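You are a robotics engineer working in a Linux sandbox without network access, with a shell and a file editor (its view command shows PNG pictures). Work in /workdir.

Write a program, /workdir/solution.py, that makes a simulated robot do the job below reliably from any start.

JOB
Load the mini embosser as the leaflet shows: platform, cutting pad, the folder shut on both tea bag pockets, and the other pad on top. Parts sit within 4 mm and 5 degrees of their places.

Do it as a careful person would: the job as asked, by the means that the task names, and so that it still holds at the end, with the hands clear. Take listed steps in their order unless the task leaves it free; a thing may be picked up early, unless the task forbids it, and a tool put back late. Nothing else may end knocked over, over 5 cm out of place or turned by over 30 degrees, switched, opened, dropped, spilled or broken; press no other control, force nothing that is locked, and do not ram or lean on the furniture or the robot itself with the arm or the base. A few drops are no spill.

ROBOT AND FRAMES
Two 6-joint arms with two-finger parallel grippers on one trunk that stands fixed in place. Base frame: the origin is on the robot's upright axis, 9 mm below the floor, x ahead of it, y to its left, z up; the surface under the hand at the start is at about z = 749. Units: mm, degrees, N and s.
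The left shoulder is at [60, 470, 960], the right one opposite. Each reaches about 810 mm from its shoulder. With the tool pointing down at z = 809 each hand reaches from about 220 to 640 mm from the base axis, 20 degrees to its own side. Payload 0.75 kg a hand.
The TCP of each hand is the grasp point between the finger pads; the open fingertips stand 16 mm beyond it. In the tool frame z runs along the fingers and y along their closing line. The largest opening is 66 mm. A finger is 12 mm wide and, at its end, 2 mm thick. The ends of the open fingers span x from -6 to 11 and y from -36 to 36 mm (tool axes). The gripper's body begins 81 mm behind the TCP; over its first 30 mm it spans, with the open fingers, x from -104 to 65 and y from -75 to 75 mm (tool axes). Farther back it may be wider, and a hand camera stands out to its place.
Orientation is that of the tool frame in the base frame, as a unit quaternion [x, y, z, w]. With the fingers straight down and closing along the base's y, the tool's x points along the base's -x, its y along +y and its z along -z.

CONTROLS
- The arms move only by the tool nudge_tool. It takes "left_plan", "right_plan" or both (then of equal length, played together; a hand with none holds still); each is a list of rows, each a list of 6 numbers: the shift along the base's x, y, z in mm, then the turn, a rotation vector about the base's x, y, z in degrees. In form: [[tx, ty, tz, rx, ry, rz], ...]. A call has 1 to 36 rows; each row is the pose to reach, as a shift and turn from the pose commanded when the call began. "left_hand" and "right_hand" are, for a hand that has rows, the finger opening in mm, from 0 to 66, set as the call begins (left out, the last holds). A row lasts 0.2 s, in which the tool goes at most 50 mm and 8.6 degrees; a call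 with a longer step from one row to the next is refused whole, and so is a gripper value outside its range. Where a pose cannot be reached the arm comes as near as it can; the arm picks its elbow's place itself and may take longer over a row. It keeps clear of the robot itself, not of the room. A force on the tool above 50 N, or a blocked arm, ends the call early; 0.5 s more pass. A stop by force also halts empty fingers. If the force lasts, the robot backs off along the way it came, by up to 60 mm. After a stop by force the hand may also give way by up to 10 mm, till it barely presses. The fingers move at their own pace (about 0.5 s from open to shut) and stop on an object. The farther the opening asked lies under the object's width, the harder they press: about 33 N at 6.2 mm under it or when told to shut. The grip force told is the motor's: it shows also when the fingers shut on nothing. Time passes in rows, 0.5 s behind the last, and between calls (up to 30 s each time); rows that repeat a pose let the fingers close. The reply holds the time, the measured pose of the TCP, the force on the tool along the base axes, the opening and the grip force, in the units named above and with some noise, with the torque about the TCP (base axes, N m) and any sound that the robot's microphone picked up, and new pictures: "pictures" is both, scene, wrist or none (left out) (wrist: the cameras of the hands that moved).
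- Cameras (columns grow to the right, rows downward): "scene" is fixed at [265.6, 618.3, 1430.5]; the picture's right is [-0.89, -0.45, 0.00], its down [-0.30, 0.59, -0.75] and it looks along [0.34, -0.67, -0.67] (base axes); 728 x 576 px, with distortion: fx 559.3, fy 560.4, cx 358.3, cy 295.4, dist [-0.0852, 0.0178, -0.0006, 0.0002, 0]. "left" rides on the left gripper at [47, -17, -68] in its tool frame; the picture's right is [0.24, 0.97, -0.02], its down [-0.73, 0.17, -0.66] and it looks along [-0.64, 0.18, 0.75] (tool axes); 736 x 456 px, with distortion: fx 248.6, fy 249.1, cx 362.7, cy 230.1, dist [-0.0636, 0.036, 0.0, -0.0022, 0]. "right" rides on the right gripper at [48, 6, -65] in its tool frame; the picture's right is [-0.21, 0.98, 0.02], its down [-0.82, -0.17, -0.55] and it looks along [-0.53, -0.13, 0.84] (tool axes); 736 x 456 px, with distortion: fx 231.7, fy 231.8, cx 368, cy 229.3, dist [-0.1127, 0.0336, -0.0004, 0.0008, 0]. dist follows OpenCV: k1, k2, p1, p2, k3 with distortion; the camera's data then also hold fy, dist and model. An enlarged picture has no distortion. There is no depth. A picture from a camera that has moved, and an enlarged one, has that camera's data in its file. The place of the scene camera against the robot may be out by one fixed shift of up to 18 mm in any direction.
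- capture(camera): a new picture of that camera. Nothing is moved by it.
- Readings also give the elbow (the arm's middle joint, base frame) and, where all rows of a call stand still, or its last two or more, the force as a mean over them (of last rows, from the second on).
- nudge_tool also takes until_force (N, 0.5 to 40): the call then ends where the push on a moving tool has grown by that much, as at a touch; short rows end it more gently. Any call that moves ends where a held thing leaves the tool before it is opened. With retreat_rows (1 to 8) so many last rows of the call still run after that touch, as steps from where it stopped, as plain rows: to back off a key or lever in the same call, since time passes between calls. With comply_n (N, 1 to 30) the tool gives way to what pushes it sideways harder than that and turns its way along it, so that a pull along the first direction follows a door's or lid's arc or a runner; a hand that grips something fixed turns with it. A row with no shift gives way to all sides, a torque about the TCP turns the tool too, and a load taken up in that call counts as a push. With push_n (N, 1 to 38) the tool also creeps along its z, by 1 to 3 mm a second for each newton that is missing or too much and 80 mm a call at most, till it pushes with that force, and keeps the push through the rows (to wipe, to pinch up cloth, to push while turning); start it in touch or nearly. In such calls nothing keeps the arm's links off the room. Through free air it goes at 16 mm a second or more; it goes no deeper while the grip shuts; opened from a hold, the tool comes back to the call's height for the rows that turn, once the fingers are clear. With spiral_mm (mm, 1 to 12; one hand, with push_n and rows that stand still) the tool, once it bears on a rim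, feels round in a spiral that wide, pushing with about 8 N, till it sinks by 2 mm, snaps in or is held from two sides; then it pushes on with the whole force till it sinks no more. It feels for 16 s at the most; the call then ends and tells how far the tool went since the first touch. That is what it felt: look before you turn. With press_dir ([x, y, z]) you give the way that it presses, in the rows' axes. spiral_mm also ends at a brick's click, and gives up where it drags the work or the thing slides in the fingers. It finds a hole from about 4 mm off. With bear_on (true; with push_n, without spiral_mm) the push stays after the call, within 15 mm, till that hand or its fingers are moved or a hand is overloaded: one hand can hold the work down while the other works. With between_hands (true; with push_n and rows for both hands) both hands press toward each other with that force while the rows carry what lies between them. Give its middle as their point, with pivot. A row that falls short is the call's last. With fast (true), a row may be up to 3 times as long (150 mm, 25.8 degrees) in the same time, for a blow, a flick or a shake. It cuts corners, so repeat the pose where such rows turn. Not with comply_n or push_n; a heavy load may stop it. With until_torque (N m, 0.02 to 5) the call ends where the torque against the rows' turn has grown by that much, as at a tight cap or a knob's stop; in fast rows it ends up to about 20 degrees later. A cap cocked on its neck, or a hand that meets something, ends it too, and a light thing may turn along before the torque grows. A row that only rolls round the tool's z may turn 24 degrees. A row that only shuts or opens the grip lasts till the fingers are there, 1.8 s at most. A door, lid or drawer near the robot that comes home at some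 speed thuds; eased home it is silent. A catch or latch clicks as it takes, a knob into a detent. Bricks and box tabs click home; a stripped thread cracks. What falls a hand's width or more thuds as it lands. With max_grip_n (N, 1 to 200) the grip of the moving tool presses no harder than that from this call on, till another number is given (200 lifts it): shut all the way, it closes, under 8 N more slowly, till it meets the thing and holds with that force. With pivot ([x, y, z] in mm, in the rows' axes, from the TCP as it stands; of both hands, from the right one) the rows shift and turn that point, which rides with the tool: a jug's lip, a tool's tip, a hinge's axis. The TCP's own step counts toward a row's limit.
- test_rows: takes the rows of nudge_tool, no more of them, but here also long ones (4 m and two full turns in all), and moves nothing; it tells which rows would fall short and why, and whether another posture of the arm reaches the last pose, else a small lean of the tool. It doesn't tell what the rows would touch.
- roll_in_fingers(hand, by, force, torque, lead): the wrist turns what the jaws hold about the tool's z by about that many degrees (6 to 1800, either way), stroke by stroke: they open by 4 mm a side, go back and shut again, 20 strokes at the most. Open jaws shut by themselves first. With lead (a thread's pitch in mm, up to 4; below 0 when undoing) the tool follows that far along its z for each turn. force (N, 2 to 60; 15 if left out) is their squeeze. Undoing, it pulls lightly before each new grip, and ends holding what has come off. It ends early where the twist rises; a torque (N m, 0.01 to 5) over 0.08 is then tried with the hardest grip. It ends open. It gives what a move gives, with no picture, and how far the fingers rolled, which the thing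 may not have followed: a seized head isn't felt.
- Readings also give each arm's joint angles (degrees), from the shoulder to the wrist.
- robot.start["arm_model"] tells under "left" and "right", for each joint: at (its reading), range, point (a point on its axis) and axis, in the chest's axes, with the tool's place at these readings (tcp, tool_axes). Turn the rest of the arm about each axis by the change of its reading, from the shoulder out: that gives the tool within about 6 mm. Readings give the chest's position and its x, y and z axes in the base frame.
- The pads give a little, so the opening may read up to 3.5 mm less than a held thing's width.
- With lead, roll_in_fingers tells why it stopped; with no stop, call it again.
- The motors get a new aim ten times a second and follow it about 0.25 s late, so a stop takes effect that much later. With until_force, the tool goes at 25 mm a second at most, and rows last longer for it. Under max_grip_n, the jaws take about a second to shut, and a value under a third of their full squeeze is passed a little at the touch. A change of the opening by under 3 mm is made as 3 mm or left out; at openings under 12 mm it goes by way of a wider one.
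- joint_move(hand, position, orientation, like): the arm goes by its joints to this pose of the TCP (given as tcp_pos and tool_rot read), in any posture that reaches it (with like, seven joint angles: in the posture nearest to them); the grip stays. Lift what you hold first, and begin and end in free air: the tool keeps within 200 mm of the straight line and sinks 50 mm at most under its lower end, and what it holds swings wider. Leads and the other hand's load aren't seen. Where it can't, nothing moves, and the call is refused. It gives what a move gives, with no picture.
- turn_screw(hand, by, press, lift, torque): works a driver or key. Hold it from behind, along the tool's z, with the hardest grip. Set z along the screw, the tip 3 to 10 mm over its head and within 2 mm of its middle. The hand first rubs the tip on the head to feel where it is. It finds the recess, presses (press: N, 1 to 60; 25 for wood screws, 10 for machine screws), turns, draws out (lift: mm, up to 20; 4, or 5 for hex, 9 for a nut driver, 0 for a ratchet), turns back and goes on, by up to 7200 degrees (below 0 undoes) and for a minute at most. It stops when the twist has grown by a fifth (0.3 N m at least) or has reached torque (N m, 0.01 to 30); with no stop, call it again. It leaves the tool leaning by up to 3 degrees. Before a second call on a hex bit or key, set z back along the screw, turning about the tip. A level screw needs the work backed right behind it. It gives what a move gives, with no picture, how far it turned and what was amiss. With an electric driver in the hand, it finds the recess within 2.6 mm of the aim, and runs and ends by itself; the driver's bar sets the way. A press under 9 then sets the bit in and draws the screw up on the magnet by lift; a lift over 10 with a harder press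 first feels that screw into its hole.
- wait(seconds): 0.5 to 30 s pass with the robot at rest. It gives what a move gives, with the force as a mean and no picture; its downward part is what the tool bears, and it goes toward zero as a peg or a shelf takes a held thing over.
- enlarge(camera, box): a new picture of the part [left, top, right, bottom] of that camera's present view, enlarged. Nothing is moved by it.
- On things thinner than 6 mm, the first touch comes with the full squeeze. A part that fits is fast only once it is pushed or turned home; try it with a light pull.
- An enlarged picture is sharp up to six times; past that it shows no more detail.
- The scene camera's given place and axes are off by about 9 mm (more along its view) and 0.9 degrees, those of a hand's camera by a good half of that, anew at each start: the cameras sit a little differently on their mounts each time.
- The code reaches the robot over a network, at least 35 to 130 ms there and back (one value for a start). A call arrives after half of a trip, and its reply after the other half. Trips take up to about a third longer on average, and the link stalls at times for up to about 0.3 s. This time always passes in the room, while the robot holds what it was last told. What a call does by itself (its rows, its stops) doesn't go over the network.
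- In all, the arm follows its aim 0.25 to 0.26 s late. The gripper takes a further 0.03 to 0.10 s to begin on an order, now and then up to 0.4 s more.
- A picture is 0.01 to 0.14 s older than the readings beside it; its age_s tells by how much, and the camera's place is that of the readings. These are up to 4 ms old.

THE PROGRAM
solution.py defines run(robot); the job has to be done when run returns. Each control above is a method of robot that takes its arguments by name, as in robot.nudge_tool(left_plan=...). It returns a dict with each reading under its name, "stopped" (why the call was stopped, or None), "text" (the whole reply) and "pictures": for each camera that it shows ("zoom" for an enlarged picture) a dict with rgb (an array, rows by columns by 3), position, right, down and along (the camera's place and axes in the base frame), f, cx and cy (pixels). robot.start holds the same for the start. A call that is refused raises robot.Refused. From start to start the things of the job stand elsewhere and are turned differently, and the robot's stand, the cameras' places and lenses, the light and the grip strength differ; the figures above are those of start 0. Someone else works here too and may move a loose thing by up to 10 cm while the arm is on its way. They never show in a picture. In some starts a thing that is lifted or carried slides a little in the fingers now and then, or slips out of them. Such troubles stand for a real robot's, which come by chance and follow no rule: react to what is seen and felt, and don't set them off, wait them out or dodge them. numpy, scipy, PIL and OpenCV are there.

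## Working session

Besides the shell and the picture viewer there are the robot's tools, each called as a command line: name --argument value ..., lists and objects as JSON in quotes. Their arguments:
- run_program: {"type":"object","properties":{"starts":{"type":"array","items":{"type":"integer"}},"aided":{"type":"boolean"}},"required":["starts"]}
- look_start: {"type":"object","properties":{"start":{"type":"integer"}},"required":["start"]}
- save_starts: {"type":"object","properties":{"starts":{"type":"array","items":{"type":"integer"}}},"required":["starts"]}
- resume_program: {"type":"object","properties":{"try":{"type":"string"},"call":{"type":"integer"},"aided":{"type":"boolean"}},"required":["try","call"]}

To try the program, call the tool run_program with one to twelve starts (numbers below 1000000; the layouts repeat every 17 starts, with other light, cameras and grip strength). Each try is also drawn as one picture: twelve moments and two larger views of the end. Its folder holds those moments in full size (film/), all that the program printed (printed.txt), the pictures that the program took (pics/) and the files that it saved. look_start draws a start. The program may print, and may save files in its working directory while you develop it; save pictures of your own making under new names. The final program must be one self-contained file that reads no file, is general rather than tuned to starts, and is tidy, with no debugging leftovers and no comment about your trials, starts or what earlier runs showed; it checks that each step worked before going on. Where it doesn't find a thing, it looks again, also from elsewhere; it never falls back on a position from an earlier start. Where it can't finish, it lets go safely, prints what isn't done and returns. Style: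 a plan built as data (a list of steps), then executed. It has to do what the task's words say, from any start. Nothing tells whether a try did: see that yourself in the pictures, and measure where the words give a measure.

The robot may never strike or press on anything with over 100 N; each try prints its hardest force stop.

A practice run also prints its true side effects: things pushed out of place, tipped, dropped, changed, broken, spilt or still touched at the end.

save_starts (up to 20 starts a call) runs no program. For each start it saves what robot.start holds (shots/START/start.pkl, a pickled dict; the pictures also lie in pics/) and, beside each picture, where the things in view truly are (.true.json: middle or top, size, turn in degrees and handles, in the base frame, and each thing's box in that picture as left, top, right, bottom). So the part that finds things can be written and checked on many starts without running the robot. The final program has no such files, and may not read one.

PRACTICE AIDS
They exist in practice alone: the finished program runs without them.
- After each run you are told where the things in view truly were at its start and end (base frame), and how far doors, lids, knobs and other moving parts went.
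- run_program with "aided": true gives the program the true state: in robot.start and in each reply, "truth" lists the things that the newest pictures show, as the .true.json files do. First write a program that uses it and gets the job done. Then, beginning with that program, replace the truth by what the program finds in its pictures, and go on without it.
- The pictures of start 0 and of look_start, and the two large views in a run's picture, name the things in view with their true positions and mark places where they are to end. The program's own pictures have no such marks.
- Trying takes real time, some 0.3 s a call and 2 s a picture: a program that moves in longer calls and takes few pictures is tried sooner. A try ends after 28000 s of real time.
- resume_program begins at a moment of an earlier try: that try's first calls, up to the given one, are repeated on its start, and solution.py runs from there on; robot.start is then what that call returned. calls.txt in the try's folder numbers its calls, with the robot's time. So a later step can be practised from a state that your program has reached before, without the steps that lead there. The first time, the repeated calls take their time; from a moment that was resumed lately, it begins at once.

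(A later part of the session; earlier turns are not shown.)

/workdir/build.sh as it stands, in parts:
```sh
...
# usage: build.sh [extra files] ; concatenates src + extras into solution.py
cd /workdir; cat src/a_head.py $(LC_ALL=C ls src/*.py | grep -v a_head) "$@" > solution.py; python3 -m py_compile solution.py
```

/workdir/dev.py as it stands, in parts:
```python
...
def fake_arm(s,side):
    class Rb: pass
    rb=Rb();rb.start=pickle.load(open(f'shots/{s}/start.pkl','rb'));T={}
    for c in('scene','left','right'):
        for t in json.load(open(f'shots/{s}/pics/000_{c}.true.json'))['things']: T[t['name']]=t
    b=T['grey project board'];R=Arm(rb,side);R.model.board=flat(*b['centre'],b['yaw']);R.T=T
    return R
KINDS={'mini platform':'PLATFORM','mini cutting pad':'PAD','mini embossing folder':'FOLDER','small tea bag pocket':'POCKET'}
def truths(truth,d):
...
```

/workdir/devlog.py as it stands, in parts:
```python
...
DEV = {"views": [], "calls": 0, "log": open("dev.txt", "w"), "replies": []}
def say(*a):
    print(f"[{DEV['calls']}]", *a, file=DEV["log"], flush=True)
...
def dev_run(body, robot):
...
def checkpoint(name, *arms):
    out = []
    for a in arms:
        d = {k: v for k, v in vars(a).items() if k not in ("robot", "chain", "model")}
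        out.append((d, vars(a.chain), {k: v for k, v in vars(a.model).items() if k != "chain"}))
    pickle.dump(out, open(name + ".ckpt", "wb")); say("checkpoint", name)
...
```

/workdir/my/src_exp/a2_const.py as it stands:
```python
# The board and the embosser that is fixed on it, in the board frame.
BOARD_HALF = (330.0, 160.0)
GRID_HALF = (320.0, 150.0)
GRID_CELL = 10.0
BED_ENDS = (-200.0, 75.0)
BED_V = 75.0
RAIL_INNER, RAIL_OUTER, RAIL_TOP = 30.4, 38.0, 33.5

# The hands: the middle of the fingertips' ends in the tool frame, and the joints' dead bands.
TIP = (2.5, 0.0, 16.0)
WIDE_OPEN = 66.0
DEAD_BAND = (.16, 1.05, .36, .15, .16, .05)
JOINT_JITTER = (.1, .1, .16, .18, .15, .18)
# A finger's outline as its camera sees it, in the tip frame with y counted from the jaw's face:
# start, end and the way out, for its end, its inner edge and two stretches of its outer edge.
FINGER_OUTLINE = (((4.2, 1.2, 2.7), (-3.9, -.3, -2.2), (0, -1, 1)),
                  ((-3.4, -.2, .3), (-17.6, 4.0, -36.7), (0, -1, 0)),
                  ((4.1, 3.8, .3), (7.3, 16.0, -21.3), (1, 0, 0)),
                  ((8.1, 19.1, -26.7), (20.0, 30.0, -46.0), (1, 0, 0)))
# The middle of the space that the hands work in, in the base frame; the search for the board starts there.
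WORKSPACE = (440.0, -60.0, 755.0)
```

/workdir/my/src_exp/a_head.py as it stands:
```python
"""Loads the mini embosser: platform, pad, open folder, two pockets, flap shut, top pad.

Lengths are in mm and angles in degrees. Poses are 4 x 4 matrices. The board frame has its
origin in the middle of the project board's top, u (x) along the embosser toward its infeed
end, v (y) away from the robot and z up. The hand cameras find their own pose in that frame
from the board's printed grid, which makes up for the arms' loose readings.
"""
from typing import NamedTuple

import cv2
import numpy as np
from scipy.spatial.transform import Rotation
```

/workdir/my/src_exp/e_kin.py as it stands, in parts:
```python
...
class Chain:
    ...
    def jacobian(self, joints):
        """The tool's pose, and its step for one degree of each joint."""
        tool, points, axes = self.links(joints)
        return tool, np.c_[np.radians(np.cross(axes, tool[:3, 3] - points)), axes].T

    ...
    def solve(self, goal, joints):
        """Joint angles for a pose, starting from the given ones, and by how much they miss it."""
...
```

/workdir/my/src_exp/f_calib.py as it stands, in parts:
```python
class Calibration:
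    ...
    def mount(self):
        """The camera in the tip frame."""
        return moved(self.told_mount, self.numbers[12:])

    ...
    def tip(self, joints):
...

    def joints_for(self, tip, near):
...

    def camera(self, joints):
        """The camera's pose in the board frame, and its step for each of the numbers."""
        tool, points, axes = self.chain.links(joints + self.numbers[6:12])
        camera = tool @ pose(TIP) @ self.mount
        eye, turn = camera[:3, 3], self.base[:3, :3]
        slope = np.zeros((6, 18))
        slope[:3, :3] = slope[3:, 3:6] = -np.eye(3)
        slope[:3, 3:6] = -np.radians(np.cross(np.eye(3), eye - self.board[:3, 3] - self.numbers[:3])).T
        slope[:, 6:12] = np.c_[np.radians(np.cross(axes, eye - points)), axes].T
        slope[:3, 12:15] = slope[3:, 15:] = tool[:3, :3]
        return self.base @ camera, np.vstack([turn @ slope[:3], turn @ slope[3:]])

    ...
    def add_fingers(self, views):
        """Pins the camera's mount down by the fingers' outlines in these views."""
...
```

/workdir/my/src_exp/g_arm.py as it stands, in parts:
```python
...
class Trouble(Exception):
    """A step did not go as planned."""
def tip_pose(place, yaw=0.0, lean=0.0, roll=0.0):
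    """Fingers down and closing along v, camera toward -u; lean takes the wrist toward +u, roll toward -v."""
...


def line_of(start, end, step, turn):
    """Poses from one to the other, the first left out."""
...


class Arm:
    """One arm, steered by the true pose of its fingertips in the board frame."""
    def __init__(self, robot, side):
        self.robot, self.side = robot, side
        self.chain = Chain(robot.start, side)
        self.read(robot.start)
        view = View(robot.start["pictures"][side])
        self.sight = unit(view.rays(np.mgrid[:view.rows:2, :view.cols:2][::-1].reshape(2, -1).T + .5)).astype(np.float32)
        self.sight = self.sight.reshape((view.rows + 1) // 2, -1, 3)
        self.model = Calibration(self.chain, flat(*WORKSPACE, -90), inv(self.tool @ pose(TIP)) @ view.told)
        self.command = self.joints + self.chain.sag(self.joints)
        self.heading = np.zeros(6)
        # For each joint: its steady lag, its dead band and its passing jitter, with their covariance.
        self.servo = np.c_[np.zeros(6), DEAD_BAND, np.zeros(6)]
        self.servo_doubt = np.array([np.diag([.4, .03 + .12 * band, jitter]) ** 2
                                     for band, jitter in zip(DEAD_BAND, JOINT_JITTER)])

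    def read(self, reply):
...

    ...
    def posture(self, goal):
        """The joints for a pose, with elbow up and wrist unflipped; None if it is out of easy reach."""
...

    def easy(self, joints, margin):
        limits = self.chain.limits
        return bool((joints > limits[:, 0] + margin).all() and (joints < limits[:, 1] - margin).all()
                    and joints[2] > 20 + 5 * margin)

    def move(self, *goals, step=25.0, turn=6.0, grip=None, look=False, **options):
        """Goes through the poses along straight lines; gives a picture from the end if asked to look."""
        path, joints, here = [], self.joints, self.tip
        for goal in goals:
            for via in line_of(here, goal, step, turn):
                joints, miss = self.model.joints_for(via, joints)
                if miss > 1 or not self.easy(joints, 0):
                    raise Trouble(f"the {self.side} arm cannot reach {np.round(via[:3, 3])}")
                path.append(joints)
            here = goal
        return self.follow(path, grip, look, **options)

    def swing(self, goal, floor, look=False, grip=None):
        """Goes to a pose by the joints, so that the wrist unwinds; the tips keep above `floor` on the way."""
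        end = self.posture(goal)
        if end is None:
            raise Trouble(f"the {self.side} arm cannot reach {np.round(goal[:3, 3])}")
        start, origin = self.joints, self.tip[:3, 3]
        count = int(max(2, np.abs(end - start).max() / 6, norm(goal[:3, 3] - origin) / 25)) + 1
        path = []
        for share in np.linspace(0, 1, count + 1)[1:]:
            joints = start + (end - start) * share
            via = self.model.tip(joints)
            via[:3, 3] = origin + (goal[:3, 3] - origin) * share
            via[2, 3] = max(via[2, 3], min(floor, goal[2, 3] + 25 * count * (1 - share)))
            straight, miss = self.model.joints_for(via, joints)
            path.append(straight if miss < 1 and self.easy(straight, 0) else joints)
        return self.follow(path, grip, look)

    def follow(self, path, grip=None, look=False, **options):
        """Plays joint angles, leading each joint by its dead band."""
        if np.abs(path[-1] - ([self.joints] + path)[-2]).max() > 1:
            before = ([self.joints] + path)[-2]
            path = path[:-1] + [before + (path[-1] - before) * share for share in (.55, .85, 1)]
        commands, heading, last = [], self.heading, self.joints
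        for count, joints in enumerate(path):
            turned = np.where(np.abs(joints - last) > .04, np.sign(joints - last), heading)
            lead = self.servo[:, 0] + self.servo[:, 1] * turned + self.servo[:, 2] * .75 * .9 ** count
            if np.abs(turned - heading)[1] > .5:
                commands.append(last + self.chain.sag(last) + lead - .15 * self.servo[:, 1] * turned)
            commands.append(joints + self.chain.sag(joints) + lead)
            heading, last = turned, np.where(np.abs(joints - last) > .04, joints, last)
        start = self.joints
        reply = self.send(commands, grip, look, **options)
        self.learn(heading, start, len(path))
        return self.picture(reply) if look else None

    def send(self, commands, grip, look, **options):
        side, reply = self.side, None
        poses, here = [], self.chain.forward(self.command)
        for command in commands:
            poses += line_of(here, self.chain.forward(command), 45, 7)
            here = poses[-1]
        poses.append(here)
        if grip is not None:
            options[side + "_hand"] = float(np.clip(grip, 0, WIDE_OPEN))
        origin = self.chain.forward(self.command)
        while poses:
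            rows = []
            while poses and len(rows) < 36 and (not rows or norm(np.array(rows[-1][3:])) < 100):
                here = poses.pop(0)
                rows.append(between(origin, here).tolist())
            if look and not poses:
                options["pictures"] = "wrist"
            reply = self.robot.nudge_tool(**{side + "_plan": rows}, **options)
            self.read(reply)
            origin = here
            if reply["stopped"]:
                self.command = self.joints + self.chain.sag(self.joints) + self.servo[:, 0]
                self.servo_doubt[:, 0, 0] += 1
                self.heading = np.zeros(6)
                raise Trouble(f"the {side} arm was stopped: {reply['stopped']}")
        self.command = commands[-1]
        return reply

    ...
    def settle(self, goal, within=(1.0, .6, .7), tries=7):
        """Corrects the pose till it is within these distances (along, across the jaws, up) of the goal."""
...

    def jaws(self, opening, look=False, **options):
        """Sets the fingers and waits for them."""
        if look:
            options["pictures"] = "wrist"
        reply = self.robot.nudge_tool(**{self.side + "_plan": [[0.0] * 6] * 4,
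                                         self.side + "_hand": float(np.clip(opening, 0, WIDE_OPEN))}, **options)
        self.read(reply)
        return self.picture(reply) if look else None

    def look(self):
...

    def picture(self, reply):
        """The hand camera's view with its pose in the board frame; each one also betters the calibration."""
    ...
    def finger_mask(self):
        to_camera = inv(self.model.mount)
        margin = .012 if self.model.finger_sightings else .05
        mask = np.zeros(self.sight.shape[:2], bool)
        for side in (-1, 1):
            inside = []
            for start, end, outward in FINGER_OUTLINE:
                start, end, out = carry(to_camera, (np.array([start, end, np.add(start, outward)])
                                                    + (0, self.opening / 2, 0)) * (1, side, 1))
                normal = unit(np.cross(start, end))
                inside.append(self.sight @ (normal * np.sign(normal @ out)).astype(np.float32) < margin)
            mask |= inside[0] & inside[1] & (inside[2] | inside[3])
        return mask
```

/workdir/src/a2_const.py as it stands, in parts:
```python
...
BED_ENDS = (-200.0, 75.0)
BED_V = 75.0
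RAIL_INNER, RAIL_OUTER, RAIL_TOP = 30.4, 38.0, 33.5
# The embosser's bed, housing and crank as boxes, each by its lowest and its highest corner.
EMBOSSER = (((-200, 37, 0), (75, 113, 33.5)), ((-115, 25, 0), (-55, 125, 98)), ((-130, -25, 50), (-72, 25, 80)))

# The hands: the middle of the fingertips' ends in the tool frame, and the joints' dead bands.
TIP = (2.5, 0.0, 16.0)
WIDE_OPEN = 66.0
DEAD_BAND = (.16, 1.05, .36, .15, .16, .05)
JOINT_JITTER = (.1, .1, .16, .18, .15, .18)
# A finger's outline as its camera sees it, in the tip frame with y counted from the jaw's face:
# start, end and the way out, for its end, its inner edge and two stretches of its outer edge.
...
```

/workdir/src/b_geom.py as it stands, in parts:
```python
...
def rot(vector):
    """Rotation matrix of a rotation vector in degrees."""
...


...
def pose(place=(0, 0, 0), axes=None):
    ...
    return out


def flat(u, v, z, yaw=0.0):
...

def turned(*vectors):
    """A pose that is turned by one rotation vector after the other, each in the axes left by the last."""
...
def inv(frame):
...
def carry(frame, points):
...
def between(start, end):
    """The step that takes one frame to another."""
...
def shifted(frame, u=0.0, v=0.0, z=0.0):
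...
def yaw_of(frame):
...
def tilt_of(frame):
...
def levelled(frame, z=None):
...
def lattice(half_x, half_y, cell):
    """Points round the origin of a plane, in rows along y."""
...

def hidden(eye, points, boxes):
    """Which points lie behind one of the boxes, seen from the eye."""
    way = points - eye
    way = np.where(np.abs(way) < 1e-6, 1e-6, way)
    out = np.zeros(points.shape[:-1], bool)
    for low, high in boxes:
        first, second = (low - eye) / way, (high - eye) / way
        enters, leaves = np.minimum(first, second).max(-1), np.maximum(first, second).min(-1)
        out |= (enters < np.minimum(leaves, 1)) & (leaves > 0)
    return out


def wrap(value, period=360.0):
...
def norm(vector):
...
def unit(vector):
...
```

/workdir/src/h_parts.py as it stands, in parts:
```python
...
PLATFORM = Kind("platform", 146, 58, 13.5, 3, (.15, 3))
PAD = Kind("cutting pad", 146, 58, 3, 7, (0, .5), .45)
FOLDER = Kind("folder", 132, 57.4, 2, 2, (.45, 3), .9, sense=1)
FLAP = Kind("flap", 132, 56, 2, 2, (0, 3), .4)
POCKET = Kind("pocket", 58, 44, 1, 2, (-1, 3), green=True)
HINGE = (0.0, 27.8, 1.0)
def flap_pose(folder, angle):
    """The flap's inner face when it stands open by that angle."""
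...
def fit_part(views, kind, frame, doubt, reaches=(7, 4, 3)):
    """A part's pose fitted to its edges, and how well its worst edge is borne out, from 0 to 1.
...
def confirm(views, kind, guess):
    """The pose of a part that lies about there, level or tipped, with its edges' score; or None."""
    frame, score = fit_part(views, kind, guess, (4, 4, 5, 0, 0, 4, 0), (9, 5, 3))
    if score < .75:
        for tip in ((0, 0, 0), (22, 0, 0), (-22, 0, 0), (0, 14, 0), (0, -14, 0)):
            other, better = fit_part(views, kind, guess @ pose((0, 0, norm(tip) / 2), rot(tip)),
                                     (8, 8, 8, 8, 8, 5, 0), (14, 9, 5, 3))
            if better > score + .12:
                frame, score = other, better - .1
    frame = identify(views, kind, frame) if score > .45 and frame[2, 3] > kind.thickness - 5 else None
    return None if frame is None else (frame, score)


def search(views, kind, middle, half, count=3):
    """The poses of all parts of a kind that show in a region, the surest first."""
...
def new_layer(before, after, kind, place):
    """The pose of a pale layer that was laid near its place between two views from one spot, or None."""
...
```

```bash
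cd /workdir && cp t.py t_folder.py && python3 - <<'E'
p='src/h_parts.py';s=open(p).read()
s=s.replace('if score > .45 and','if score > .6 and')
open(p,'w').write(s)

p='src/a2_const.py';s=open(p).read()
s=s.replace('''WIDE_OPEN = 66.0
''','''HEEL = (-5.6, 0.0, .15)     # in the tip frame: the fingers' lowest corner while the hand leans
WIDE_OPEN = 66.0
''').replace('''# A finger's outline''','''# What stands out farthest from the hand, in the tip frame: a bracket, the camera, the jaws' rail.
HAND = [(x, side * y, z) for x, y, z in ((-104, 25, -116), (-60, 25, -97), (65, 35, -70), (0, 75, -97), (0, 55, -40))
        for side in (-1, 1)]
# A finger's outline''').replace('''
# The hands:''','''LEAFLET = ((-400, 190, 0), (400, 400, 260))
STAND = ((-300, -600, 0), (205, 600, 790))      # the robot's own, in the base frame

# The hands:''')
open(p,'w').write(s)

p='src/b_geom.py';s=open(p).read()
s=s.replace('''def hidden(''','''def inside(points, box, margin=0.0):
    return ((points > np.array(box[0]) - margin) & (points < np.array(box[1]) + margin)).all(-1)


def hidden(''')
open(p,'w').write(s)

p='src/g_arm.py';s=open(p).read()
a=s.index('    def easy(');b=s.index('    def follow(')
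s=s[:a]+'''    def easy(self, joints, margin):
        """Whether the joints are off their limits, with neither elbow nor wrist stretched straight."""
        limits = self.chain.limits
        return bool((joints > limits[:, 0] + margin).all() and (joints < limits[:, 1] - margin).all()
                    and joints[2] > 20 + 5 * margin and joints[4] > 6 + 5 * margin)

    def move(self, *goals, step=25.0, turn=6.0, grip=None, look=False):
        """Goes through the poses along straight lines; gives a picture from the end if asked to look."""
        path, joints, here = [], self.joints, self.tip
        for goal in goals:
            for via in line_of(here, goal, step, turn):
                joints, miss = self.model.joints_for(via, joints)
                if miss > 1 or not self.easy(joints, 0):
                    raise Trouble(f"the {self.side} arm cannot reach {np.round(via[:3, 3])}")
                path.append(joints)
            here = goal
        return self.follow(path, grip, look)

    def swing(self, goal, floor=0.0, grip=None, look=False):
        """Goes to a pose by the joints, so that the wrist unwinds; the tips keep above `floor` on the way."""
        end = self.posture(goal)
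        if end is None:
            raise Trouble(f"the {self.side} arm cannot reach {np.round(goal[:3, 3])}")
        start, origin = self.joints, self.tip[:3, 3]
        count = int(max(2, np.abs(end - start).max() / 6, norm(goal[:3, 3] - origin) / 25)) + 1
        path = []
        for share in np.linspace(0, 1, count + 1)[1:]:
            joints = start + (end - start) * share
            place = origin + (goal[:3, 3] - origin) * share
            place[2] = max(place[2], min(floor, goal[2, 3] + 40 * count * (1 - share)))
            straight = self.model.joints_to(place, joints)
            path.append(straight if self.easy(straight, 0) else joints)
        return self.follow(path, grip, look)

'''+s[b:]
s=s.replace('def follow(self, path, grip=None, look=False, **options):','def follow(self, path, grip, look):').replace('self.send(commands, grip, look, **options)','self.send(commands, grip, look)')
s=s.replace('''    def send(self, commands, grip, look, **options):
        side, reply = self.side, None
''','''    def send(self, commands, grip, look):
        side, reply, options = self.side, None, {}
''')
s=s.replace('''    def jaws(self, opening, look=False, **options):
        """Sets the fingers and waits for them."""
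        if look:
            options["pictures"] = "wrist"
        reply = self.robot.nudge_tool(**{self.side + "_plan": [[0.0] * 6] * 4,
                                         self.side + "_hand": float(np.clip(opening, 0, WIDE_OPEN))}, **options)
        self.read(reply)
        return self.picture(reply) if look else None
''','''    def jaws(self, opening):
        """Sets the fingers and waits for them."""
        self.read(self.robot.nudge_tool(**{self.side + "_plan": [[0.0] * 6] * 2, self.side + "_hand": float(opening)}))
''')
s=s.replace("inside = []\n            for start","within = []\n            for start").replace("inside.append(","within.append(").replace("inside[0] & inside[1] & (inside[2] | inside[3])","within[0] & within[1] & (within[2] | within[3])")
open(p,'w').write(s)

p='src/f_calib.py';s=open(p).read()
s=s.replace('''    def camera(self, joints):''','''    def joints_to(self, place, near):
        """The joints that bring the tips to a place with the least change; the hand may turn a little."""
        joints, scale = near, np.array([1, 1, 1, .5, .5, .5])
        goal = inv(self.base) @ pose(place, self.tip(near)[:3, :3]) @ inv(pose(TIP))
        for _ in range(4):
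            tool, slope = self.chain.jacobian(joints + self.numbers[6:12])
            miss, slope = between(tool, goal) * scale, slope * scale[:, None]
            joints = joints + np.linalg.solve(slope.T @ slope + .02 * np.eye(6), slope.T @ miss - .02 * (joints - near))
        return joints

    def camera(self, joints):''')
open(p,'w').write(s)
E
cat > t.py <<'E'
from dev import *
def mock(a):
    def follow(path,grip,look):
        a.trace=[(j,a.model.tip(j)) for j in path];a.joints=path[-1]
    a.follow=follow;return a
corn=np.array([(x,y,0) for x in(-66,66) for y in(-28,28,85)])
def rep(a,G):
    Fs=[t@inv(G) for j,t in a.trace]
    return 'j5 %d low %d nz %.2f hand %d'%(min(j[4] for j,t in a.trace),min(carry(F,corn)[:,2].min() for F in Fs),min(F[2,2] for F in Fs),min(carry(t,HAND)[:,2].min() for j,t in a.trace))
FG=pose(HINGE)@turned((-90,0,0))@tip_pose((30,2,36),0,47)
for s in range(17):
    L,R=mock(fake_arm(s,'left')),mock(fake_arm(s,'right'));T=R.T;b=T['grey project board'];B=inv(R.model.board)
    f=T['mini embossing folder'];c=carry(B,f['centre']);y=wrap(f['yaw']-b['yaw']);F=flat(c[0],c[1],14,y);end=1 if abs(y)>90 else -1
    yaw=-30 if end>0 else 160
    def sc(z,lean): return F@tip_pose((end*55,12,z),yaw,lean)@flat(0,0,0,90)
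    G=inv(F)@sc(-1,90)
    j0=L.posture(sc(0,56));L.joints=L.posture(sc(85,65))
    if j0 is None or L.joints is None: print(s,'no scoop',j0);continue
    opts=[pose((u,v,88))@turned((0,0,-90),(0,-80,0)) for v in(-80,-110) for u in(-110,-80,-140,-170)] if end>0 else [pose((u,-115,65))@turned((0,7,0),(65,0,0)) for u in(-90,-60,-120)]
    ok=[H for H in opts if L.posture(H@G) is not None and R.posture(H@FG) is not None and R.posture(H@FG@pose((0,0,-60))) is not None and L.posture(H@G@pose((0,0,-40))) is not None]
    if not ok: print(s,'no handover');continue
    H=ok[0];L.swing(H@G);a=rep(L,G);R.joints=j1=R.posture(H@FG)
    R.swing(pose((30,-60,99),rot((90,0,0)))@inv(pose(HINGE))@FG)
    print(s,end,H[:2,3],j0[3:].round(),L.joints[3:].round(),a,'|',j1[2:].round(),R.joints[3:].round(),rep(R,FG))
E
python3 t.py
```

```text
0 1 [-110.  -80.] [ 58.  69. -59.] [ 22.  37. 120.] j5 37 low 5 nz 0.17 hand 70 | [ 91.  51.  32. -89.] [59. 50. 79.] j5 32 low 22 nz -0.70 hand 116
1 -1 [ -90. -115.] [ 82.  56. -65.] [ 102.   52. -116.] j5 51 low 31 nz 0.42 hand 44 | [116.  81.  55.  76.] [73. 44. 59.] j5 43 low 32 nz 0.00 hand 99
2 1 [-110.  -80.] [ 66.  63. -64.] [ 14.  32. 136.] j5 31 low 1 nz 0.17 hand 69 | [  99.   59.   33. -102.] [59. 53. 72.] j5 33 low 22 nz -0.70 hand 116
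3 1 [-110.  -80.] [ 67.  63. -60.] [ 15.  35. 134.] j5 34 low 3 nz 0.17 hand 69 | [ 109.   65.   30. -108.] [62. 51. 67.] j5 30 low 22 nz -0.70 hand 116
4 1 [-110.  -80.] [ 78.  58. -64.] [ 17.  36. 129.] j5 36 low 5 nz 0.17 hand 69 | [ 108.   63.   28. -103.] [63. 49. 69.] j5 28 low 22 nz -0.70 hand 116
5 -1 [ -90. -115.] [ 79.  58. -72.] [ 108.   54. -125.] j5 53 low 31 nz 0.42 hand 44 | [115.  85.  51.  78.] [78. 38. 60.] j5 37 low 32 nz -0.00 hand 99
6 1 [-110.  -80.] [ 61.  69. -50.] [ 17.  43. 129.] j5 43 low 5 nz 0.17 hand 69 | [ 124.   77.   23. -117.] [68. 47. 61.] j5 24 low 22 nz -0.71 hand 115
7 1 [-110.  -80.] [ 60.  68. -56.] [ 22.  39. 119.] j5 39 low 6 nz 0.17 hand 69 | [102.  60.  27. -97.] [64. 47. 72.] j5 27 low 22 nz -0.70 hand 116
8 -1 [ -90. -115.] [ 56.  73. -51.] [  93.   55. -110.] j5 55 low 31 nz 0.42 hand 44 | [83. 67. 65. 95.] [60. 52. 74.] j5 52 low 32 nz 0.00 hand 99
9 -1 [ -90. -115.] [ 63.  66. -55.] [  91.   57. -110.] j5 57 low 31 nz 0.42 hand 44 | [108.  80.  53.  83.] [72. 41. 66.] j5 40 low 32 nz -0.00 hand 99
10 1 [-110.  -80.] [ 51.  74. -60.] [ 23.  34. 119.] j5 33 low 3 nz 0.17 hand 70 | [ 83.  49.  35. -88.] [57. 52. 81.] j5 35 low 22 nz -0.70 hand 116
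11 1 [-110.  -80.] [ 71.  61. -58.] [ 19.  39. 126.] j5 39 low 6 nz 0.17 hand 69 | [ 114.   71.   25. -110.] [67. 47. 65.] j5 25 low 22 nz -0.70 hand 116
12 -1 [ -90. -115.] [ 73.  60. -61.] [  99.   53. -115.] j5 53 low 31 nz 0.42 hand 44 | [81. 66. 66. 95.] [59. 54. 73.] j5 53 low 32 nz -0.00 hand 99
13 -1 [ -90. -115.] [ 52.  77. -52.] [  83.   63. -109.] j5 62 low 31 nz 0.42 hand 44 | [ 79.  70.  59. 100.] [62. 44. 79.] j5 44 low 32 nz -0.00 hand 99
14 1 [-110.  -80.] [ 69.  62. -59.] [ 25.  40. 114.] j5 39 low 7 nz 0.17 hand 69 | [106.  64.  22. -98.] [69. 42. 70.] j5 22 low 22 nz -0.70 hand 116
15 1 [-110.  -80.] [ 75.  59. -70.] [ 24.  33. 118.] j5 33 low 5 nz 0.17 hand 69 | [ 95.  54.  27. -90.] [63. 45. 76.] j5 27 low 22 nz -0.70 hand 116
16 -1 [ -90. -115.] [ 70.  61. -65.] [ 102.   55. -121.] j5 54 low 31 nz 0.42 hand 44 | [102.  77.  55.  87.] [69. 42. 68.] j5 42 low 32 nz 0.00 hand 99
```

```bash
cd /workdir && cp t.py t_route.py && cat > src/i_bench.py <<'E'

# ---------------------------------------------------------------- looking round the board

class Bench:
    """Both arms, what is in their way, and where the loose parts were last seen."""

    # Where each hand looks from at first, as (u, v, z, yaw, lean, roll), the postures well apart.
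    ROUNDS = {"left": ((-235, -100, 130, 180, 30, 0), (-260, -60, 100, 140, 15, 0), (-235, -100, 110, 90, 10, 0),
                       (-235, -110, 100, 10, 0, 0), (-235, -100, 90, 190, 30, 15), (-235, -115, 70, 180, 35, 0)),
              "right": ((220, -50, 130, 0, 30, 0), (240, 100, 120, 0, 30, 15), (180, 20, 110, 90, 0, 0),
                        (50, 50, 130, -10, 45, 15), (-60, -100, 100, 0, 40, 10), (40, -100, 80, 0, 35, 0),
                        (220, -60, 70, 0, 42, 0))}

    def __init__(self, robot):
        self.left, self.right = Arm(robot, "left"), Arm(robot, "right")
        self.loose = {}         # for each kind, the poses of those that still lie about
        self.laid = []          # the poses of the parts on the stack, from the bottom up
        self.stands = []        # where parts lay raised on sticks, with their kinds
        self.flap_up = False

    def obstacles(self):
        boxes = [*EMBOSSER, LEAFLET, ((-400, -400, -50), (500, 400, 8))]
        if self.laid:
            u, v, top = self.laid[0][0, 3], BED_V, self.laid[-1][2, 3]
            boxes.append(((u - 73, v - 29, 0), (u + 73, v + 29, top)))
            if self.flap_up:
                boxes.append(((u - 68, v + 25, 0), (u + 68, v + 34, top + 59)))
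        return boxes

    def fits(self, arm, tip):
        """Whether the arm can take a pose with its hand touching nothing."""
        hand = carry(tip, HAND)
        return (not any(inside(hand, box, 5).any() for box in self.obstacles())
                and not inside(carry(inv(arm.model.base), hand), STAND, 3).any() and arm.posture(tip) is not None)

    def travel(self, arm, goal, **options):
        """Takes an empty hand to a pose, high over whatever stands on its way."""
        here = arm.tip
        if norm(between(here, goal)[:2]) < 40 and norm(between(here, goal)[3:]) < 25 and not self.near_embosser(goal):
            return arm.move(goal, **options)
        floor = 125 if self.near_embosser(here) or self.near_embosser(goal) else 65
        if here[2, 3] < floor - 15:
            arm.move(shifted(here, v=-10, z=floor - 10 - here[2, 3]))
        return arm.swing(goal, floor, **options)

    @staticmethod
    def near_embosser(frame):
        return frame[1, 3] > -10 and -260 < frame[0, 3] < 135

    def look_at(self, arm, point, farther=0.0):
        """A view of a point from above, between the open fingers."""
        yaw, side = (0, 1) if arm is self.right else (180, -1)
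        for roll, lean in product((0, 12, 24, 36), (42, 30, 15, 0)):
            axes = tip_pose((0, 0, 0), yaw, lean, side * roll)[:3, :3]
            upward = unit(axes @ arm.model.mount[:3, 3])
            height = max(55, .48 * arm.focal - 95) + farther
            if self.near_embosser(pose(point)):
                height = max(height, (122 - point[2]) / upward[2])
            goal = pose(point + upward * height, axes)
            if self.fits(arm, goal):
                return self.travel(arm, goal, grip=WIDE_OPEN, look=True)
        raise Trouble(f"the {arm.side} hand cannot look at {np.round(point)}")

    def go_round(self, arm):
        """Views of one hand's side of the board; the first round also calibrates the arm."""
        stops = [tip_pose(stop[:3], *stop[3:]) for stop in self.ROUNDS[arm.side]]
        toward_middle = -np.sign(stops[0][0, 3])
        for along, across in ((60, 60), (120, 40), (40, 0), (-20, 90), (60, 130), (140, 110)):
            first = shifted(stops[0], toward_middle * along, across, 25)
            if not arm.model.sightings and arm.posture(first) is not None:
                arm.swing(first, 150, grip=WIDE_OPEN, look=True)
        if not arm.model.sightings:
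            raise Trouble(f"the {arm.side} hand's camera does not find the board")
        views = [arm.swing(stop, 125, grip=WIDE_OPEN, look=True) for stop in stops if arm.posture(stop) is not None]
        arm.model.add_fingers(views)
        return views

    def survey(self):
        """Looks over the whole board and notes where the loose parts lie."""
        self.park(self.right)
        views = self.go_round(self.left)
        self.park(self.left)
        self.loose[FOLDER] = self.lying(views, FOLDER, (-170, -20), (200, 180))
        views = self.go_round(self.right)
        for kind in (PLATFORM, PAD, POCKET):
            self.loose[kind] = self.lying(views, kind, (110, 0), (280, 200))
        self.stands += [(kind, frame) for kind, frames in self.loose.items() for frame in frames
                        if frame[2, 3] > kind.thickness + 5]

    def park(self, arm):
        if arm.model.sightings:
            self.travel(arm, tip_pose((-340, -70, 180), 160, 10) if arm is self.left else tip_pose((170, -70, 170), 0, 25))

    def lying(self, views, kind, middle, half, levels=None):
        """The parts of a kind that show in a region, but for those already laid."""
        frames = []
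        for level in levels or sorted({kind.thickness, max(kind.thickness, 12)}):
            frames += [frame for frame in search(views, kind, (*middle, level), half, 4)
                       if all(norm(between(frame, other)[:3]) > 20 for other in frames + self.laid)]
        return frames

    def find(self, arm, kind):
        """Goes and looks for a loose part, first where one was last seen; gives its pose and the view."""
        for again in (False, True):
            if again:
                self.survey()
            for last in list(self.loose[kind]):
                point = np.r_[last[:2, 3], min(last[2, 3], 25)]
                for farther, half in ((0, 110), (60, 190)):
                    view = self.look_at(arm, point, farther)
                    frames = self.lying([view], kind, point[:2], (half, half))
                    if frames:
                        self.loose[kind][0] = min(frames, key=lambda frame: norm(frame[:2, 3] - point[:2]))
                        return self.loose[kind][0], view
                self.loose[kind].pop(0)
        raise Trouble(f"no {kind.name} is to be seen")

E
cat > src/j_carry.py <<'E'

# ---------------------------------------------------------------- laying a part that is held by its edges

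class Grip(NamedTuple):
    """How the right hand takes a part by its long edges and lets it go again."""
    along: float        # from the part's middle toward the wrist
    depth: float        # of the fingers' heels under its top
    leans: tuple
    before: float       # the openings to come with, to hold with and to let go with
    shut: float
    after: float
    drop: float         # how high it is let go, so that the heels clear what lies below
    rolls: tuple        # how far it may be tipped toward the robot then
    askew: tuple = (0,)     # how far the hand may be tipped against it when taking it


GRIPS = {PLATFORM: Grip(14, 7.5, (42, 30, 15), WIDE_OPEN, 50, WIDE_OPEN, 1, (0, 4, 8, 12), (0, 4, -4, 8, -8)),
         PAD: Grip(4, 7, (42, 30), WIDE_OPEN, 57, WIDE_OPEN, 5, (0, 4, 8, 12, 16)),
         POCKET: Grip(2, 5.5, (35, 42), 54, 43, 47, 7, (30, 34))}


def grasp(grip, lean):
    """The tip's pose in the part's frame."""
    return tip_pose((grip.along * (lean > 0), 0, -grip.depth), 0, lean) @ inv(pose(HEEL))


def tipped(kind, frame, roll):
    """A part's pose tipped up about its near edge."""
    return frame @ pose((0, -kind.width / 2, 0), rot((roll, 0, 0))) @ pose((0, kind.width / 2, 0))


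def overlap(kind, frame, other_kind, other, margin):
    points = carry(inv(other) @ frame, lattice(kind.length / 2, kind.width / 2, 2))[..., :2]
    return bool((np.abs(points) < (other_kind.length / 2 + margin, other_kind.width / 2 + margin)).all(-1).any())


def choose_way(bench, kind, lying, place):
    """The grasp, the tip's pose for it and where the part is let go.

    If no grasp serves at both ends, that is a free spot on the board where it can be taken anew.
    """
    arm, grip = bench.right, GRIPS[kind]

    def fits(tip, rise):
        return bench.fits(arm, tip) and arm.posture(shifted(tip, z=rise)) is not None

    def is_free(spot):
        others = [(other, frame) for other, frames in bench.loose.items() for frame in frames
                  if other is not kind or norm(between(frame, lying)[:2]) > 30]
        return not any(overlap(kind, spot, *other, 10) for other in others + bench.stands)

    direct = [(lean, tipped(kind, place, roll)) for roll, lean in product(grip.rolls, grip.leans)
              if lean > 32 or roll == 0]
    spots = [flat(u, v, kind.thickness) for u, v in ((255, 80), (55, -25), (-120, -55), (135, -70), (255, 120))]
    by_a_spot = [(0, spot) for spot in spots if is_free(spot)]
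    for askew, (lean, end) in product(grip.askew, direct + by_a_spot):
        held = grasp(grip, lean)
        first = lying @ pose(held[:3, 3], rot((askew, 0, 0)) @ held[:3, :3])
        if (lean == 0 or abs(yaw_of(lying)) < 100) and fits(first, 35) and fits(end @ held, grip.drop + 10):
            if lean == 0 or abs(arm.posture(first)[5] - arm.posture(end @ held)[5]) < 150:
                return held, first, end
    raise Trouble(f"the {kind.name} lies where it cannot be taken")


def seen_again(views, kind, frame):
    """A part's pose bettered by these views, or None if the last of them does not show it there."""
    loose = 3 * (tilt_of(frame) > 4)
    now, score = fit_part(views[-1:], kind, frame, (3, 3, .7, 0, 0, 3, 0))
    if score < .5:
        return None
    if norm(between(frame, now)) > 2.5:
        return now
    return fit_part(views, kind, now, (1, 1, 2, loose, loose, 1, 0), (4, 3))[0]


def take(bench, kind, lying, views, place):
    """Grips a part and lifts it clear; gives the grasp and where it is to be let go."""
    arm, grip = bench.right, GRIPS[kind]
    held, first, end = choose_way(bench, kind, lying, place)
    aim = inv(lying) @ first
    bench.travel(arm, shifted(first, z=35), grip=grip.before)
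    for height in (grip.depth + 16, grip.depth + 5):
        arm.move(shifted(lying @ aim, z=height), step=10)
        if height < grip.depth + 10:
            arm.settle(shifted(lying @ aim, z=height), (2, 1, 2))
        if views:
            views.append(arm.look())
            lying = seen_again(views, kind, lying)
            if lying is None:
                raise Trouble(f"the {kind.name} is no longer where it was")
    goal = lying @ aim
    floor = bench.floor_under(kind, lying)
    goal = shifted(goal, z=max(0, floor - carry(goal, HEEL)[2]))
    arm.move(goal, step=5)
    arm.settle(goal, (2, 1, .7), tries=4)
    arm.jaws(grip.shut)
    if arm.opening < max(grip.shut - 1, kind.width - 3):
        raise Trouble(f"the fingers missed the {kind.name}")
    bench.put_back = arm.tip
    return shifted(held, *between(aim, inv(lying) @ arm.tip)[:3] * (1, 0, 1)), end


def in_hand(arm, view, kind, held):
    """The grasp as the view shows it, and how far the part's lower end hangs under its middle."""
    frame, score = fit_part([view], kind, view.tip @ inv(held), (6, 1, 2, 2, 6, 2, 3 * (kind is POCKET)), (16, 9, 5, 3))
    if score < .45 or arm.opening < kind.width - 3.5:
        raise Trouble(f"the {kind.name} is not in the hand")
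    slid = (inv(frame) @ view.tip)[:3, 3] - held[:3, 3]
    pitch = (inv(view.tip @ inv(held)) @ frame)[2, 0]
    return shifted(held, slid[0], 0, slid[2] * (kind is PLATFORM)), abs(pitch) * kind.length / 2


def lay(bench, step, lying):
    """Brings a part to its place, from the board or from where it lies amiss on the stack."""
    arm, kind, grip, views = bench.right, step.kind, GRIPS[step.kind], []
    if lying is None:
        lying, view = bench.find(arm, kind)
        views = [view]
    held, end = take(bench, kind, lying, views, step.place)
    onto_stack = bench.near_embosser(end)
    stops = [shifted(lying, z=20 if views else 6)]
    if views and onto_stack:
        gate = shifted(end, 165) if lying[0, 3] > 150 and lying[1, 3] > 20 else shifted(end, 20, -78)
        stops.append(shifted(gate, z=grip.drop + 10))
    droop = 0.0
    for stop in stops:
        held, droop = in_hand(arm, arm.move(shifted(stop @ held, z=droop), step=15, look=True), kind, held)
    goal = shifted(end @ held, z=grip.drop)
    if onto_stack:
        arm.move(shifted(goal, z=7 + droop), step=12)
    else:
        arm.swing(shifted(goal, z=20))
        arm.move(shifted(goal, z=7), step=10)
    arm.settle(shifted(goal, z=7), (2, .8, 2))
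    if kind.opacity == 1:
        goal = shifted(end @ in_hand(arm, arm.look(), kind, held)[0], z=grip.drop)
    arm.move(goal, step=5)
    arm.settle(goal, tries=4)
    arm.jaws(grip.after)
    bench.put_back = None
    arm.move(shifted(arm.tip, 8, -tilt_of(end) / 2, 25), step=10)
    if not onto_stack:
        bench.loose[kind][0] = end
        lay(bench, step, None)

E
cat > src/k_folder.py <<'E'

# ---------------------------------------------------------------- the folder

# The right hand's pose when it pinches the flap, seen from the hinge with y along the flap.
FLAP_PINCH = turned((-90, 0, 0)) @ tip_pose((30, 2, 36), 0, 47)
PINCH_SLIP = 5.0        # how far the base slides out of the fingers as they turn it into their line


def check_pinch(arm):
    if not .45 < arm.opening < 3:
        raise Trouble(f"the {arm.side} hand does not hold the folder")


def scoop(bench, folder):
    """Pinches the base's left end with the left hand and lifts it; gives the tip's pose in the folder's frame."""
    arm, opening = bench.left, 24
    end, yaw = (1, -30) if abs(yaw_of(folder)) > 90 else (-1, 160)

    def at(inward, up, lean=56):
        axes = (levelled(folder) @ tip_pose((0, 0, 0), yaw, lean) @ flat(0, 0, 0, 90))[:3, :3]
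        point = carry(folder, (end * (FOLDER.length / 2 - inward), 11, 0)) + (0, 0, up)
        return pose(point - axes[:, 1] * opening / 2, axes)

    bench.travel(arm, at(-10, 45), grip=opening, look=True)
    arm.move(at(-10, 2))
    arm.settle(at(-10, 2), (3, 2, 2))
    arm.move(at(-10, -10), step=5)
    arm.settle(at(-10, -10), (3, 2, 1))
    arm.move(at(9, -10), step=4, look=True)
    arm.jaws(0)
    bench.put_back = arm.tip
    x, y, _ = carry(inv(levelled(folder)), arm.tip[:3, 3])
    arm.move(at(15, 35, 65), at(20, 75, 65), step=8, look=True)
    check_pinch(arm)
    return tip_pose((x + end * PINCH_SLIP, y, -1), yaw, 90) @ flat(0, 0, 0, 90)


def hand_over(bench, held):
    """Passes the folder from the left hand, which has its base, to the right, which takes its flap."""
    left, right = bench.left, bench.right
    if held[0, 3] < 0:
        offers = [pose((u, -115, 65)) @ turned((0, 7, 0), (65, 0, 0)) for u in (-90, -60, -120)]
    else:
        offers = [pose((u, -80, 90)) @ turned((0, 0, -90), (0, -80, 0)) for u in (-110, -80, -140)]
    pinch, back = pose(HINGE) @ FLAP_PINCH, pose((0, 0, -55))
    offers = [offer for offer in offers if all(arm.posture(offer @ tip @ way) is not None
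                                               for arm, tip in ((left, held), (right, pinch)) for way in (np.eye(4), back))]
    if not offers:
        raise Trouble("the hands cannot meet")
    goal = offers[0] @ held
    left.swing(goal, goal[2, 3] + 15, look=True)
    left.settle(goal, (3, 3, 3))
    check_pinch(left)
    goal = left.tip @ inv(held) @ pinch
    right.swing(goal @ back @ back, 130, grip=40)
    right.move(goal @ back, look=True)
    right.move(goal, step=15)
    right.settle(goal, (1.5, 1.5, 1.5))
    right.look()
    right.jaws(0)
    check_pinch(right)
    left.jaws(30)
    left.move(left.tip @ back, look=True)
    bench.park(left)


def flap_hold(folder, roll, y=HINGE[1], z=HINGE[2], x=0.0):
    """The right tip's pose on the upright flap, with the hinge at that point of the folder's frame."""
    return folder @ pose((x, y, z), rot((90 + roll, 0, 0))) @ FLAP_PINCH


def lay_folder(bench, step, lying):
    """Lays the folder's base on the stack and leaves the flap upright, where the hinge's friction holds it."""
    arm, place = bench.right, step.place
    roll = next((roll for roll in (0, 4, 8, 12) if arm.posture(flap_hold(place, roll, 32, 20)) is not None), 16)
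    if lying is None:
        bench.park(arm)
        hand_over(bench, scoop(bench, bench.find(bench.left, FOLDER)[0]))
        arm.swing(flap_hold(place, roll, -140, 50, 15), look=True)
        check_pinch(arm)
        arm.move(flap_hold(place, roll, -60, 44, 10), look=True)
        arm.move(*(flap_hold(place, roll, *point) for point in ((5, 44, 8), (20, 33, 6), (27, 15, 3))), step=8, look=True)
    else:
        goal = flap_hold(lying, roll)
        bench.travel(arm, goal @ pose((0, 0, -50)), grip=24)
        arm.move(goal, step=10)
        arm.settle(goal)
        arm.jaws(0)
        check_pinch(arm)
        arm.move(shifted(goal, z=5), step=4)
    goal = flap_hold(place, roll, z=5)
    arm.move(goal, step=4)
    arm.settle(goal, tries=4)
    arm.look()
    check_pinch(arm)
    arm.jaws(14)
    bench.put_back, bench.flap_up = None, True
    if roll > 4:
        arm.move(pose(flap_hold(place, 0, HINGE[1] + 6, 5)[:3, 3], flap_hold(place, roll + 5)[:3, :3]), step=3)
    arm.move(shifted(arm.tip, 37, 0, 34), step=10, look=True)


def shut_flap(bench, step, lying):
    """Leads the flap down with its top edge loose between the fingers."""
    arm, folder = bench.right, bench.laid[2]

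    def at(angle, depth, least_roll):
        axes = tip_pose((0, 0, 0), 0, 40, np.clip(85 - angle, least_roll, 55))[:3, :3]
        edge = carry(flap_pose(np.eye(4), angle), (10, FLAP.width / 2, 0))
        return folder @ pose(edge + axes @ (0, 8, depth) * (0, 1, 1), axes)

    roll = next((roll for roll in (15, 20, 25) if arm.posture(at(88, -20, roll)) is not None), 30)
    bench.travel(arm, at(88, -25, roll), grip=16, look=True)
    arm.settle(at(88, -25, roll), (3, 2, 3))
    arm.move(at(88, 18, roll), step=8, look=True)
    arm.move(*(at(angle, depth, roll) for angle, depth in ((75, 18), (60, 18), (45, 18), (30, 18), (20, 12), (10, 4))),
             step=5, look=True)
    arm.move(shifted(at(6, 0, roll), v=-15), step=3, look=True)
    bench.flap_up = False
    arm.move(shifted(arm.tip, 10, -20, 40))

E
cat > src/l_plan.py <<'E'

# ---------------------------------------------------------------- the plan

def see_part(bench, step, before, after):
    """An opaque part's pose on the stack."""
    frames = bench.lying([after], step.kind, step.place[:2, 3], (110, 60), [step.place[2, 3]], step.kind is POCKET)
    return min(frames, key=lambda frame: norm(between(frame, step.place)[:2]), default=None)


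def see_layer(bench, step, before, after):
    return new_layer(before, after, step.kind, step.place)


class Step(NamedTuple):
    what: str
    act: Callable
    check: Callable
    kind: Kind
    place: np.ndarray       # of the part's top, in the board frame


PLAN = [
    Step("the platform on the embosser's bed", lay, see_part, PLATFORM, flat(STACK_U, BED_V, 43.7)),
    Step("a cutting pad on the platform", lay, see_layer, PAD, flat(STACK_U, BED_V, 46.7)),
    Step("the open folder on the pad", lay_folder, see_layer, FOLDER, flat(STACK_U, BED_V + .7, 48.7)),
    Step("the inner pocket in the folder", lay, see_part, POCKET, flat(STACK_U - 31.4, BED_V, 49.7)),
    Step("the outer pocket in the folder", lay, see_part, POCKET, flat(STACK_U + 31.4, BED_V, 49.7)),
    Step("the folder shut", shut_flap, see_layer, FLAP, flat(STACK_U, BED_V, 52.7)),
    Step("the other pad on top", lay, see_layer, PAD, flat(STACK_U, BED_V, 55.7)),
]


def carry_out(bench, step):
    """Works at one step till a look at the stack shows it done."""
    stack = (STACK_U, BED_V, 50.0)
    before, lying = bench.stack_view or bench.look_at(bench.right, stack), None
    for attempt in range(4):
        try:
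            step.act(bench, step, lying)
        except Trouble as trouble:
            print(f"{step.what}: {trouble}")
            bench.let_go(step.kind)
        bench.stack_view = bench.look_at(bench.right, stack)
        lying = step.check(bench, step, before, bench.stack_view)
        if lying is not None:
            off = between(step.place, lying)
            if max(norm(off[:2]), abs(off[5])) < 2.5 + .3 * attempt or step.kind in (POCKET, FLAP):
                bench.note_laid(step.kind, lying)
                return
    raise Trouble("it did not work in several attempts")


def run(robot):
    bench, steps = Bench(robot), list(PLAN)
    try:
        bench.survey()
        while steps:
            carry_out(bench, steps[0])
            steps.pop(0)
    except Trouble as trouble:
        print(f"Stopped, as {trouble}. Not done: {'; '.join(step.what for step in steps)}.")
    bench.park(bench.right)
E
python3 - <<'E'
p='src/a_head.py';s=open(p).read()
s=s.replace('from typing import NamedTuple','from itertools import product\nfrom typing import Callable, NamedTuple');open(p,'w').write(s)
p='src/a2_const.py';s=open(p).read()
s=s.replace('BED_V = 75.0\n','BED_V = 75.0\nSTACK_U = 15.0\n');open(p,'w').write(s)
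p='src/g_arm.py';s=open(p).read()
s=s.replace("        self.sight = unit(","        self.focal = view.focal[0]\n        self.sight = unit(");open(p,'w').write(s)
p='src/i_bench.py';s=open(p).read()
s=s.replace('''        self.flap_up = False

    def obstacles''','''        self.flap_up = False
        self.put_back = None    # while a part is held: the tip's pose where it was taken
        self.stack_view = None

    def note_laid(self, kind, frame):
        self.laid.append(frame)
        del self.loose.get(kind, [])[:1]

    def floor_under(self, kind, frame):
        """How low the fingers may go beside a part."""
        underside = frame[2, 3] - kind.thickness
        if self.near_embosser(frame) and underside > RAIL_TOP - 6:
            return max(underside + .3, RAIL_TOP + 1)
        return -.5

    def let_go(self, kind):
        """After a mishap: opens the hands and draws them back."""
        arm = self.left if kind is FOLDER and self.right.opening > 20 else self.right
        if self.put_back is not None and self.loose.get(kind):
            self.loose[kind][0] = arm.tip
        self.put_back = None
        for arm in (self.right, self.left):
            if arm.opening < 50:
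                arm.jaws(arm.opening + 12)
        self.park(self.left)

    def obstacles''').replace('''levels=None):''','''levels=None, others=True):''').replace("for other in frames + self.laid)]","for other in frames + self.laid[3:5 * others])]")
open(p,'w').write(s)
E
cat > devrun.py <<'E'

# ---- development: log the steps against the truth (never part of the final program)
import builtins
def print(*a, **k):
    if 'file' in k: return builtins.print(*a, **k)
    say('PRINT', *a)
DEV['T'] = {}
def true_now(name, near=None):
    st = DEV['start'].get('truth')
    if not st: return ''
    b = [t for t in st if 'board' in t['name']][0]; B = inv(flat(*b['centre'], b['yaw']))
    for c, n, r in DEV['replies'][::-1]:
        ts = [t for t in r.get('truth') or [] if name in t['name']]
        if ts:
            t = ts[0] if near is None else min(ts, key=lambda t: norm(carry(B, t['centre']) - near[:3, 3]))
            return f"TRUE{carry(B, t['centre']).round()} {wrap(t['yaw'] - b['yaw']) if 'yaw' in t else ''} t{t.get('tilt', '')} {t.get('now', '')}"
def tname(kind): return {'folder': 'embossing folder'}.get(kind.name, kind.name)
def fs(f): return None if f is None else f"{f[:3, 3].round(1)} {yaw_of(f):.1f} t{tilt_of(f):.0f}"
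def wrapf(name, after):
    f = globals()[name]
    def g(*a, **k):
        r = f(*a, **k); after(r, *a); return r
    globals()[name] = g
wrapf('take', lambda r, bench, kind, lying, *a: say('took', kind.name, fs(lying), true_now(tname(kind), lying), 'open', bench.right.opening, bench.right.squeeze, 'held', r[0][:3, 3], 'end', fs(r[1])))
wrapf('in_hand', lambda r, arm, view, kind, held: say(' hand', (r[0][:3, 3] - held[:3, 3]).round(1), 'droop %.1f' % r[1], fs(view.tip @ inv(r[0])), true_now(tname(kind), view.tip)))
wrapf('scoop', lambda r, bench, folder: say('scooped', fs(folder), '->', fs(bench.left.tip @ inv(r)), true_now('embossing folder')))
wrapf('check_pinch', lambda r, arm: say(' pinch', arm.side, arm.opening, fs(arm.tip @ inv(pose(HINGE) @ FLAP_PINCH) @ pose((0, 56.3, -1))) if arm.side == 'right' else '', true_now('flap')))
for _n in ('see_part', 'see_layer'):
    wrapf(_n, lambda r, bench, step, b, a: say('CHECK', step.kind.name, (b.call, a.call), fs(r), true_now(tname(step.kind), step.place), true_now('flap') if bench.flap_up else '', true_now('embossing folder') if step.kind is FLAP else ''))
PLAN = [s._replace(act=globals()[s.act.__name__], check=globals()['see_part' if s.kind in (PLATFORM, POCKET) else 'see_layer']) for s in PLAN]
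def save_bench(name, bench):
    checkpoint(name, bench.left, bench.right)
    pickle.dump({k: v for k, v in dict(loose={a.name: b for a, b in bench.loose.items()}, laid=bench.laid, stands=[(a.name, b) for a, b in bench.stands], flap_up=bench.flap_up).items()}, open(name + '.bench', 'wb'))
wrapf('carry_out', lambda r, bench, step: save_bench(f'step{len(bench.laid)}', bench))
_run = run
def run(robot):
    DEV['start'] = robot.start
    dev_run(_run, robot)
E
./build.sh devlog.py devrun.py
```

```text
(no output)
```

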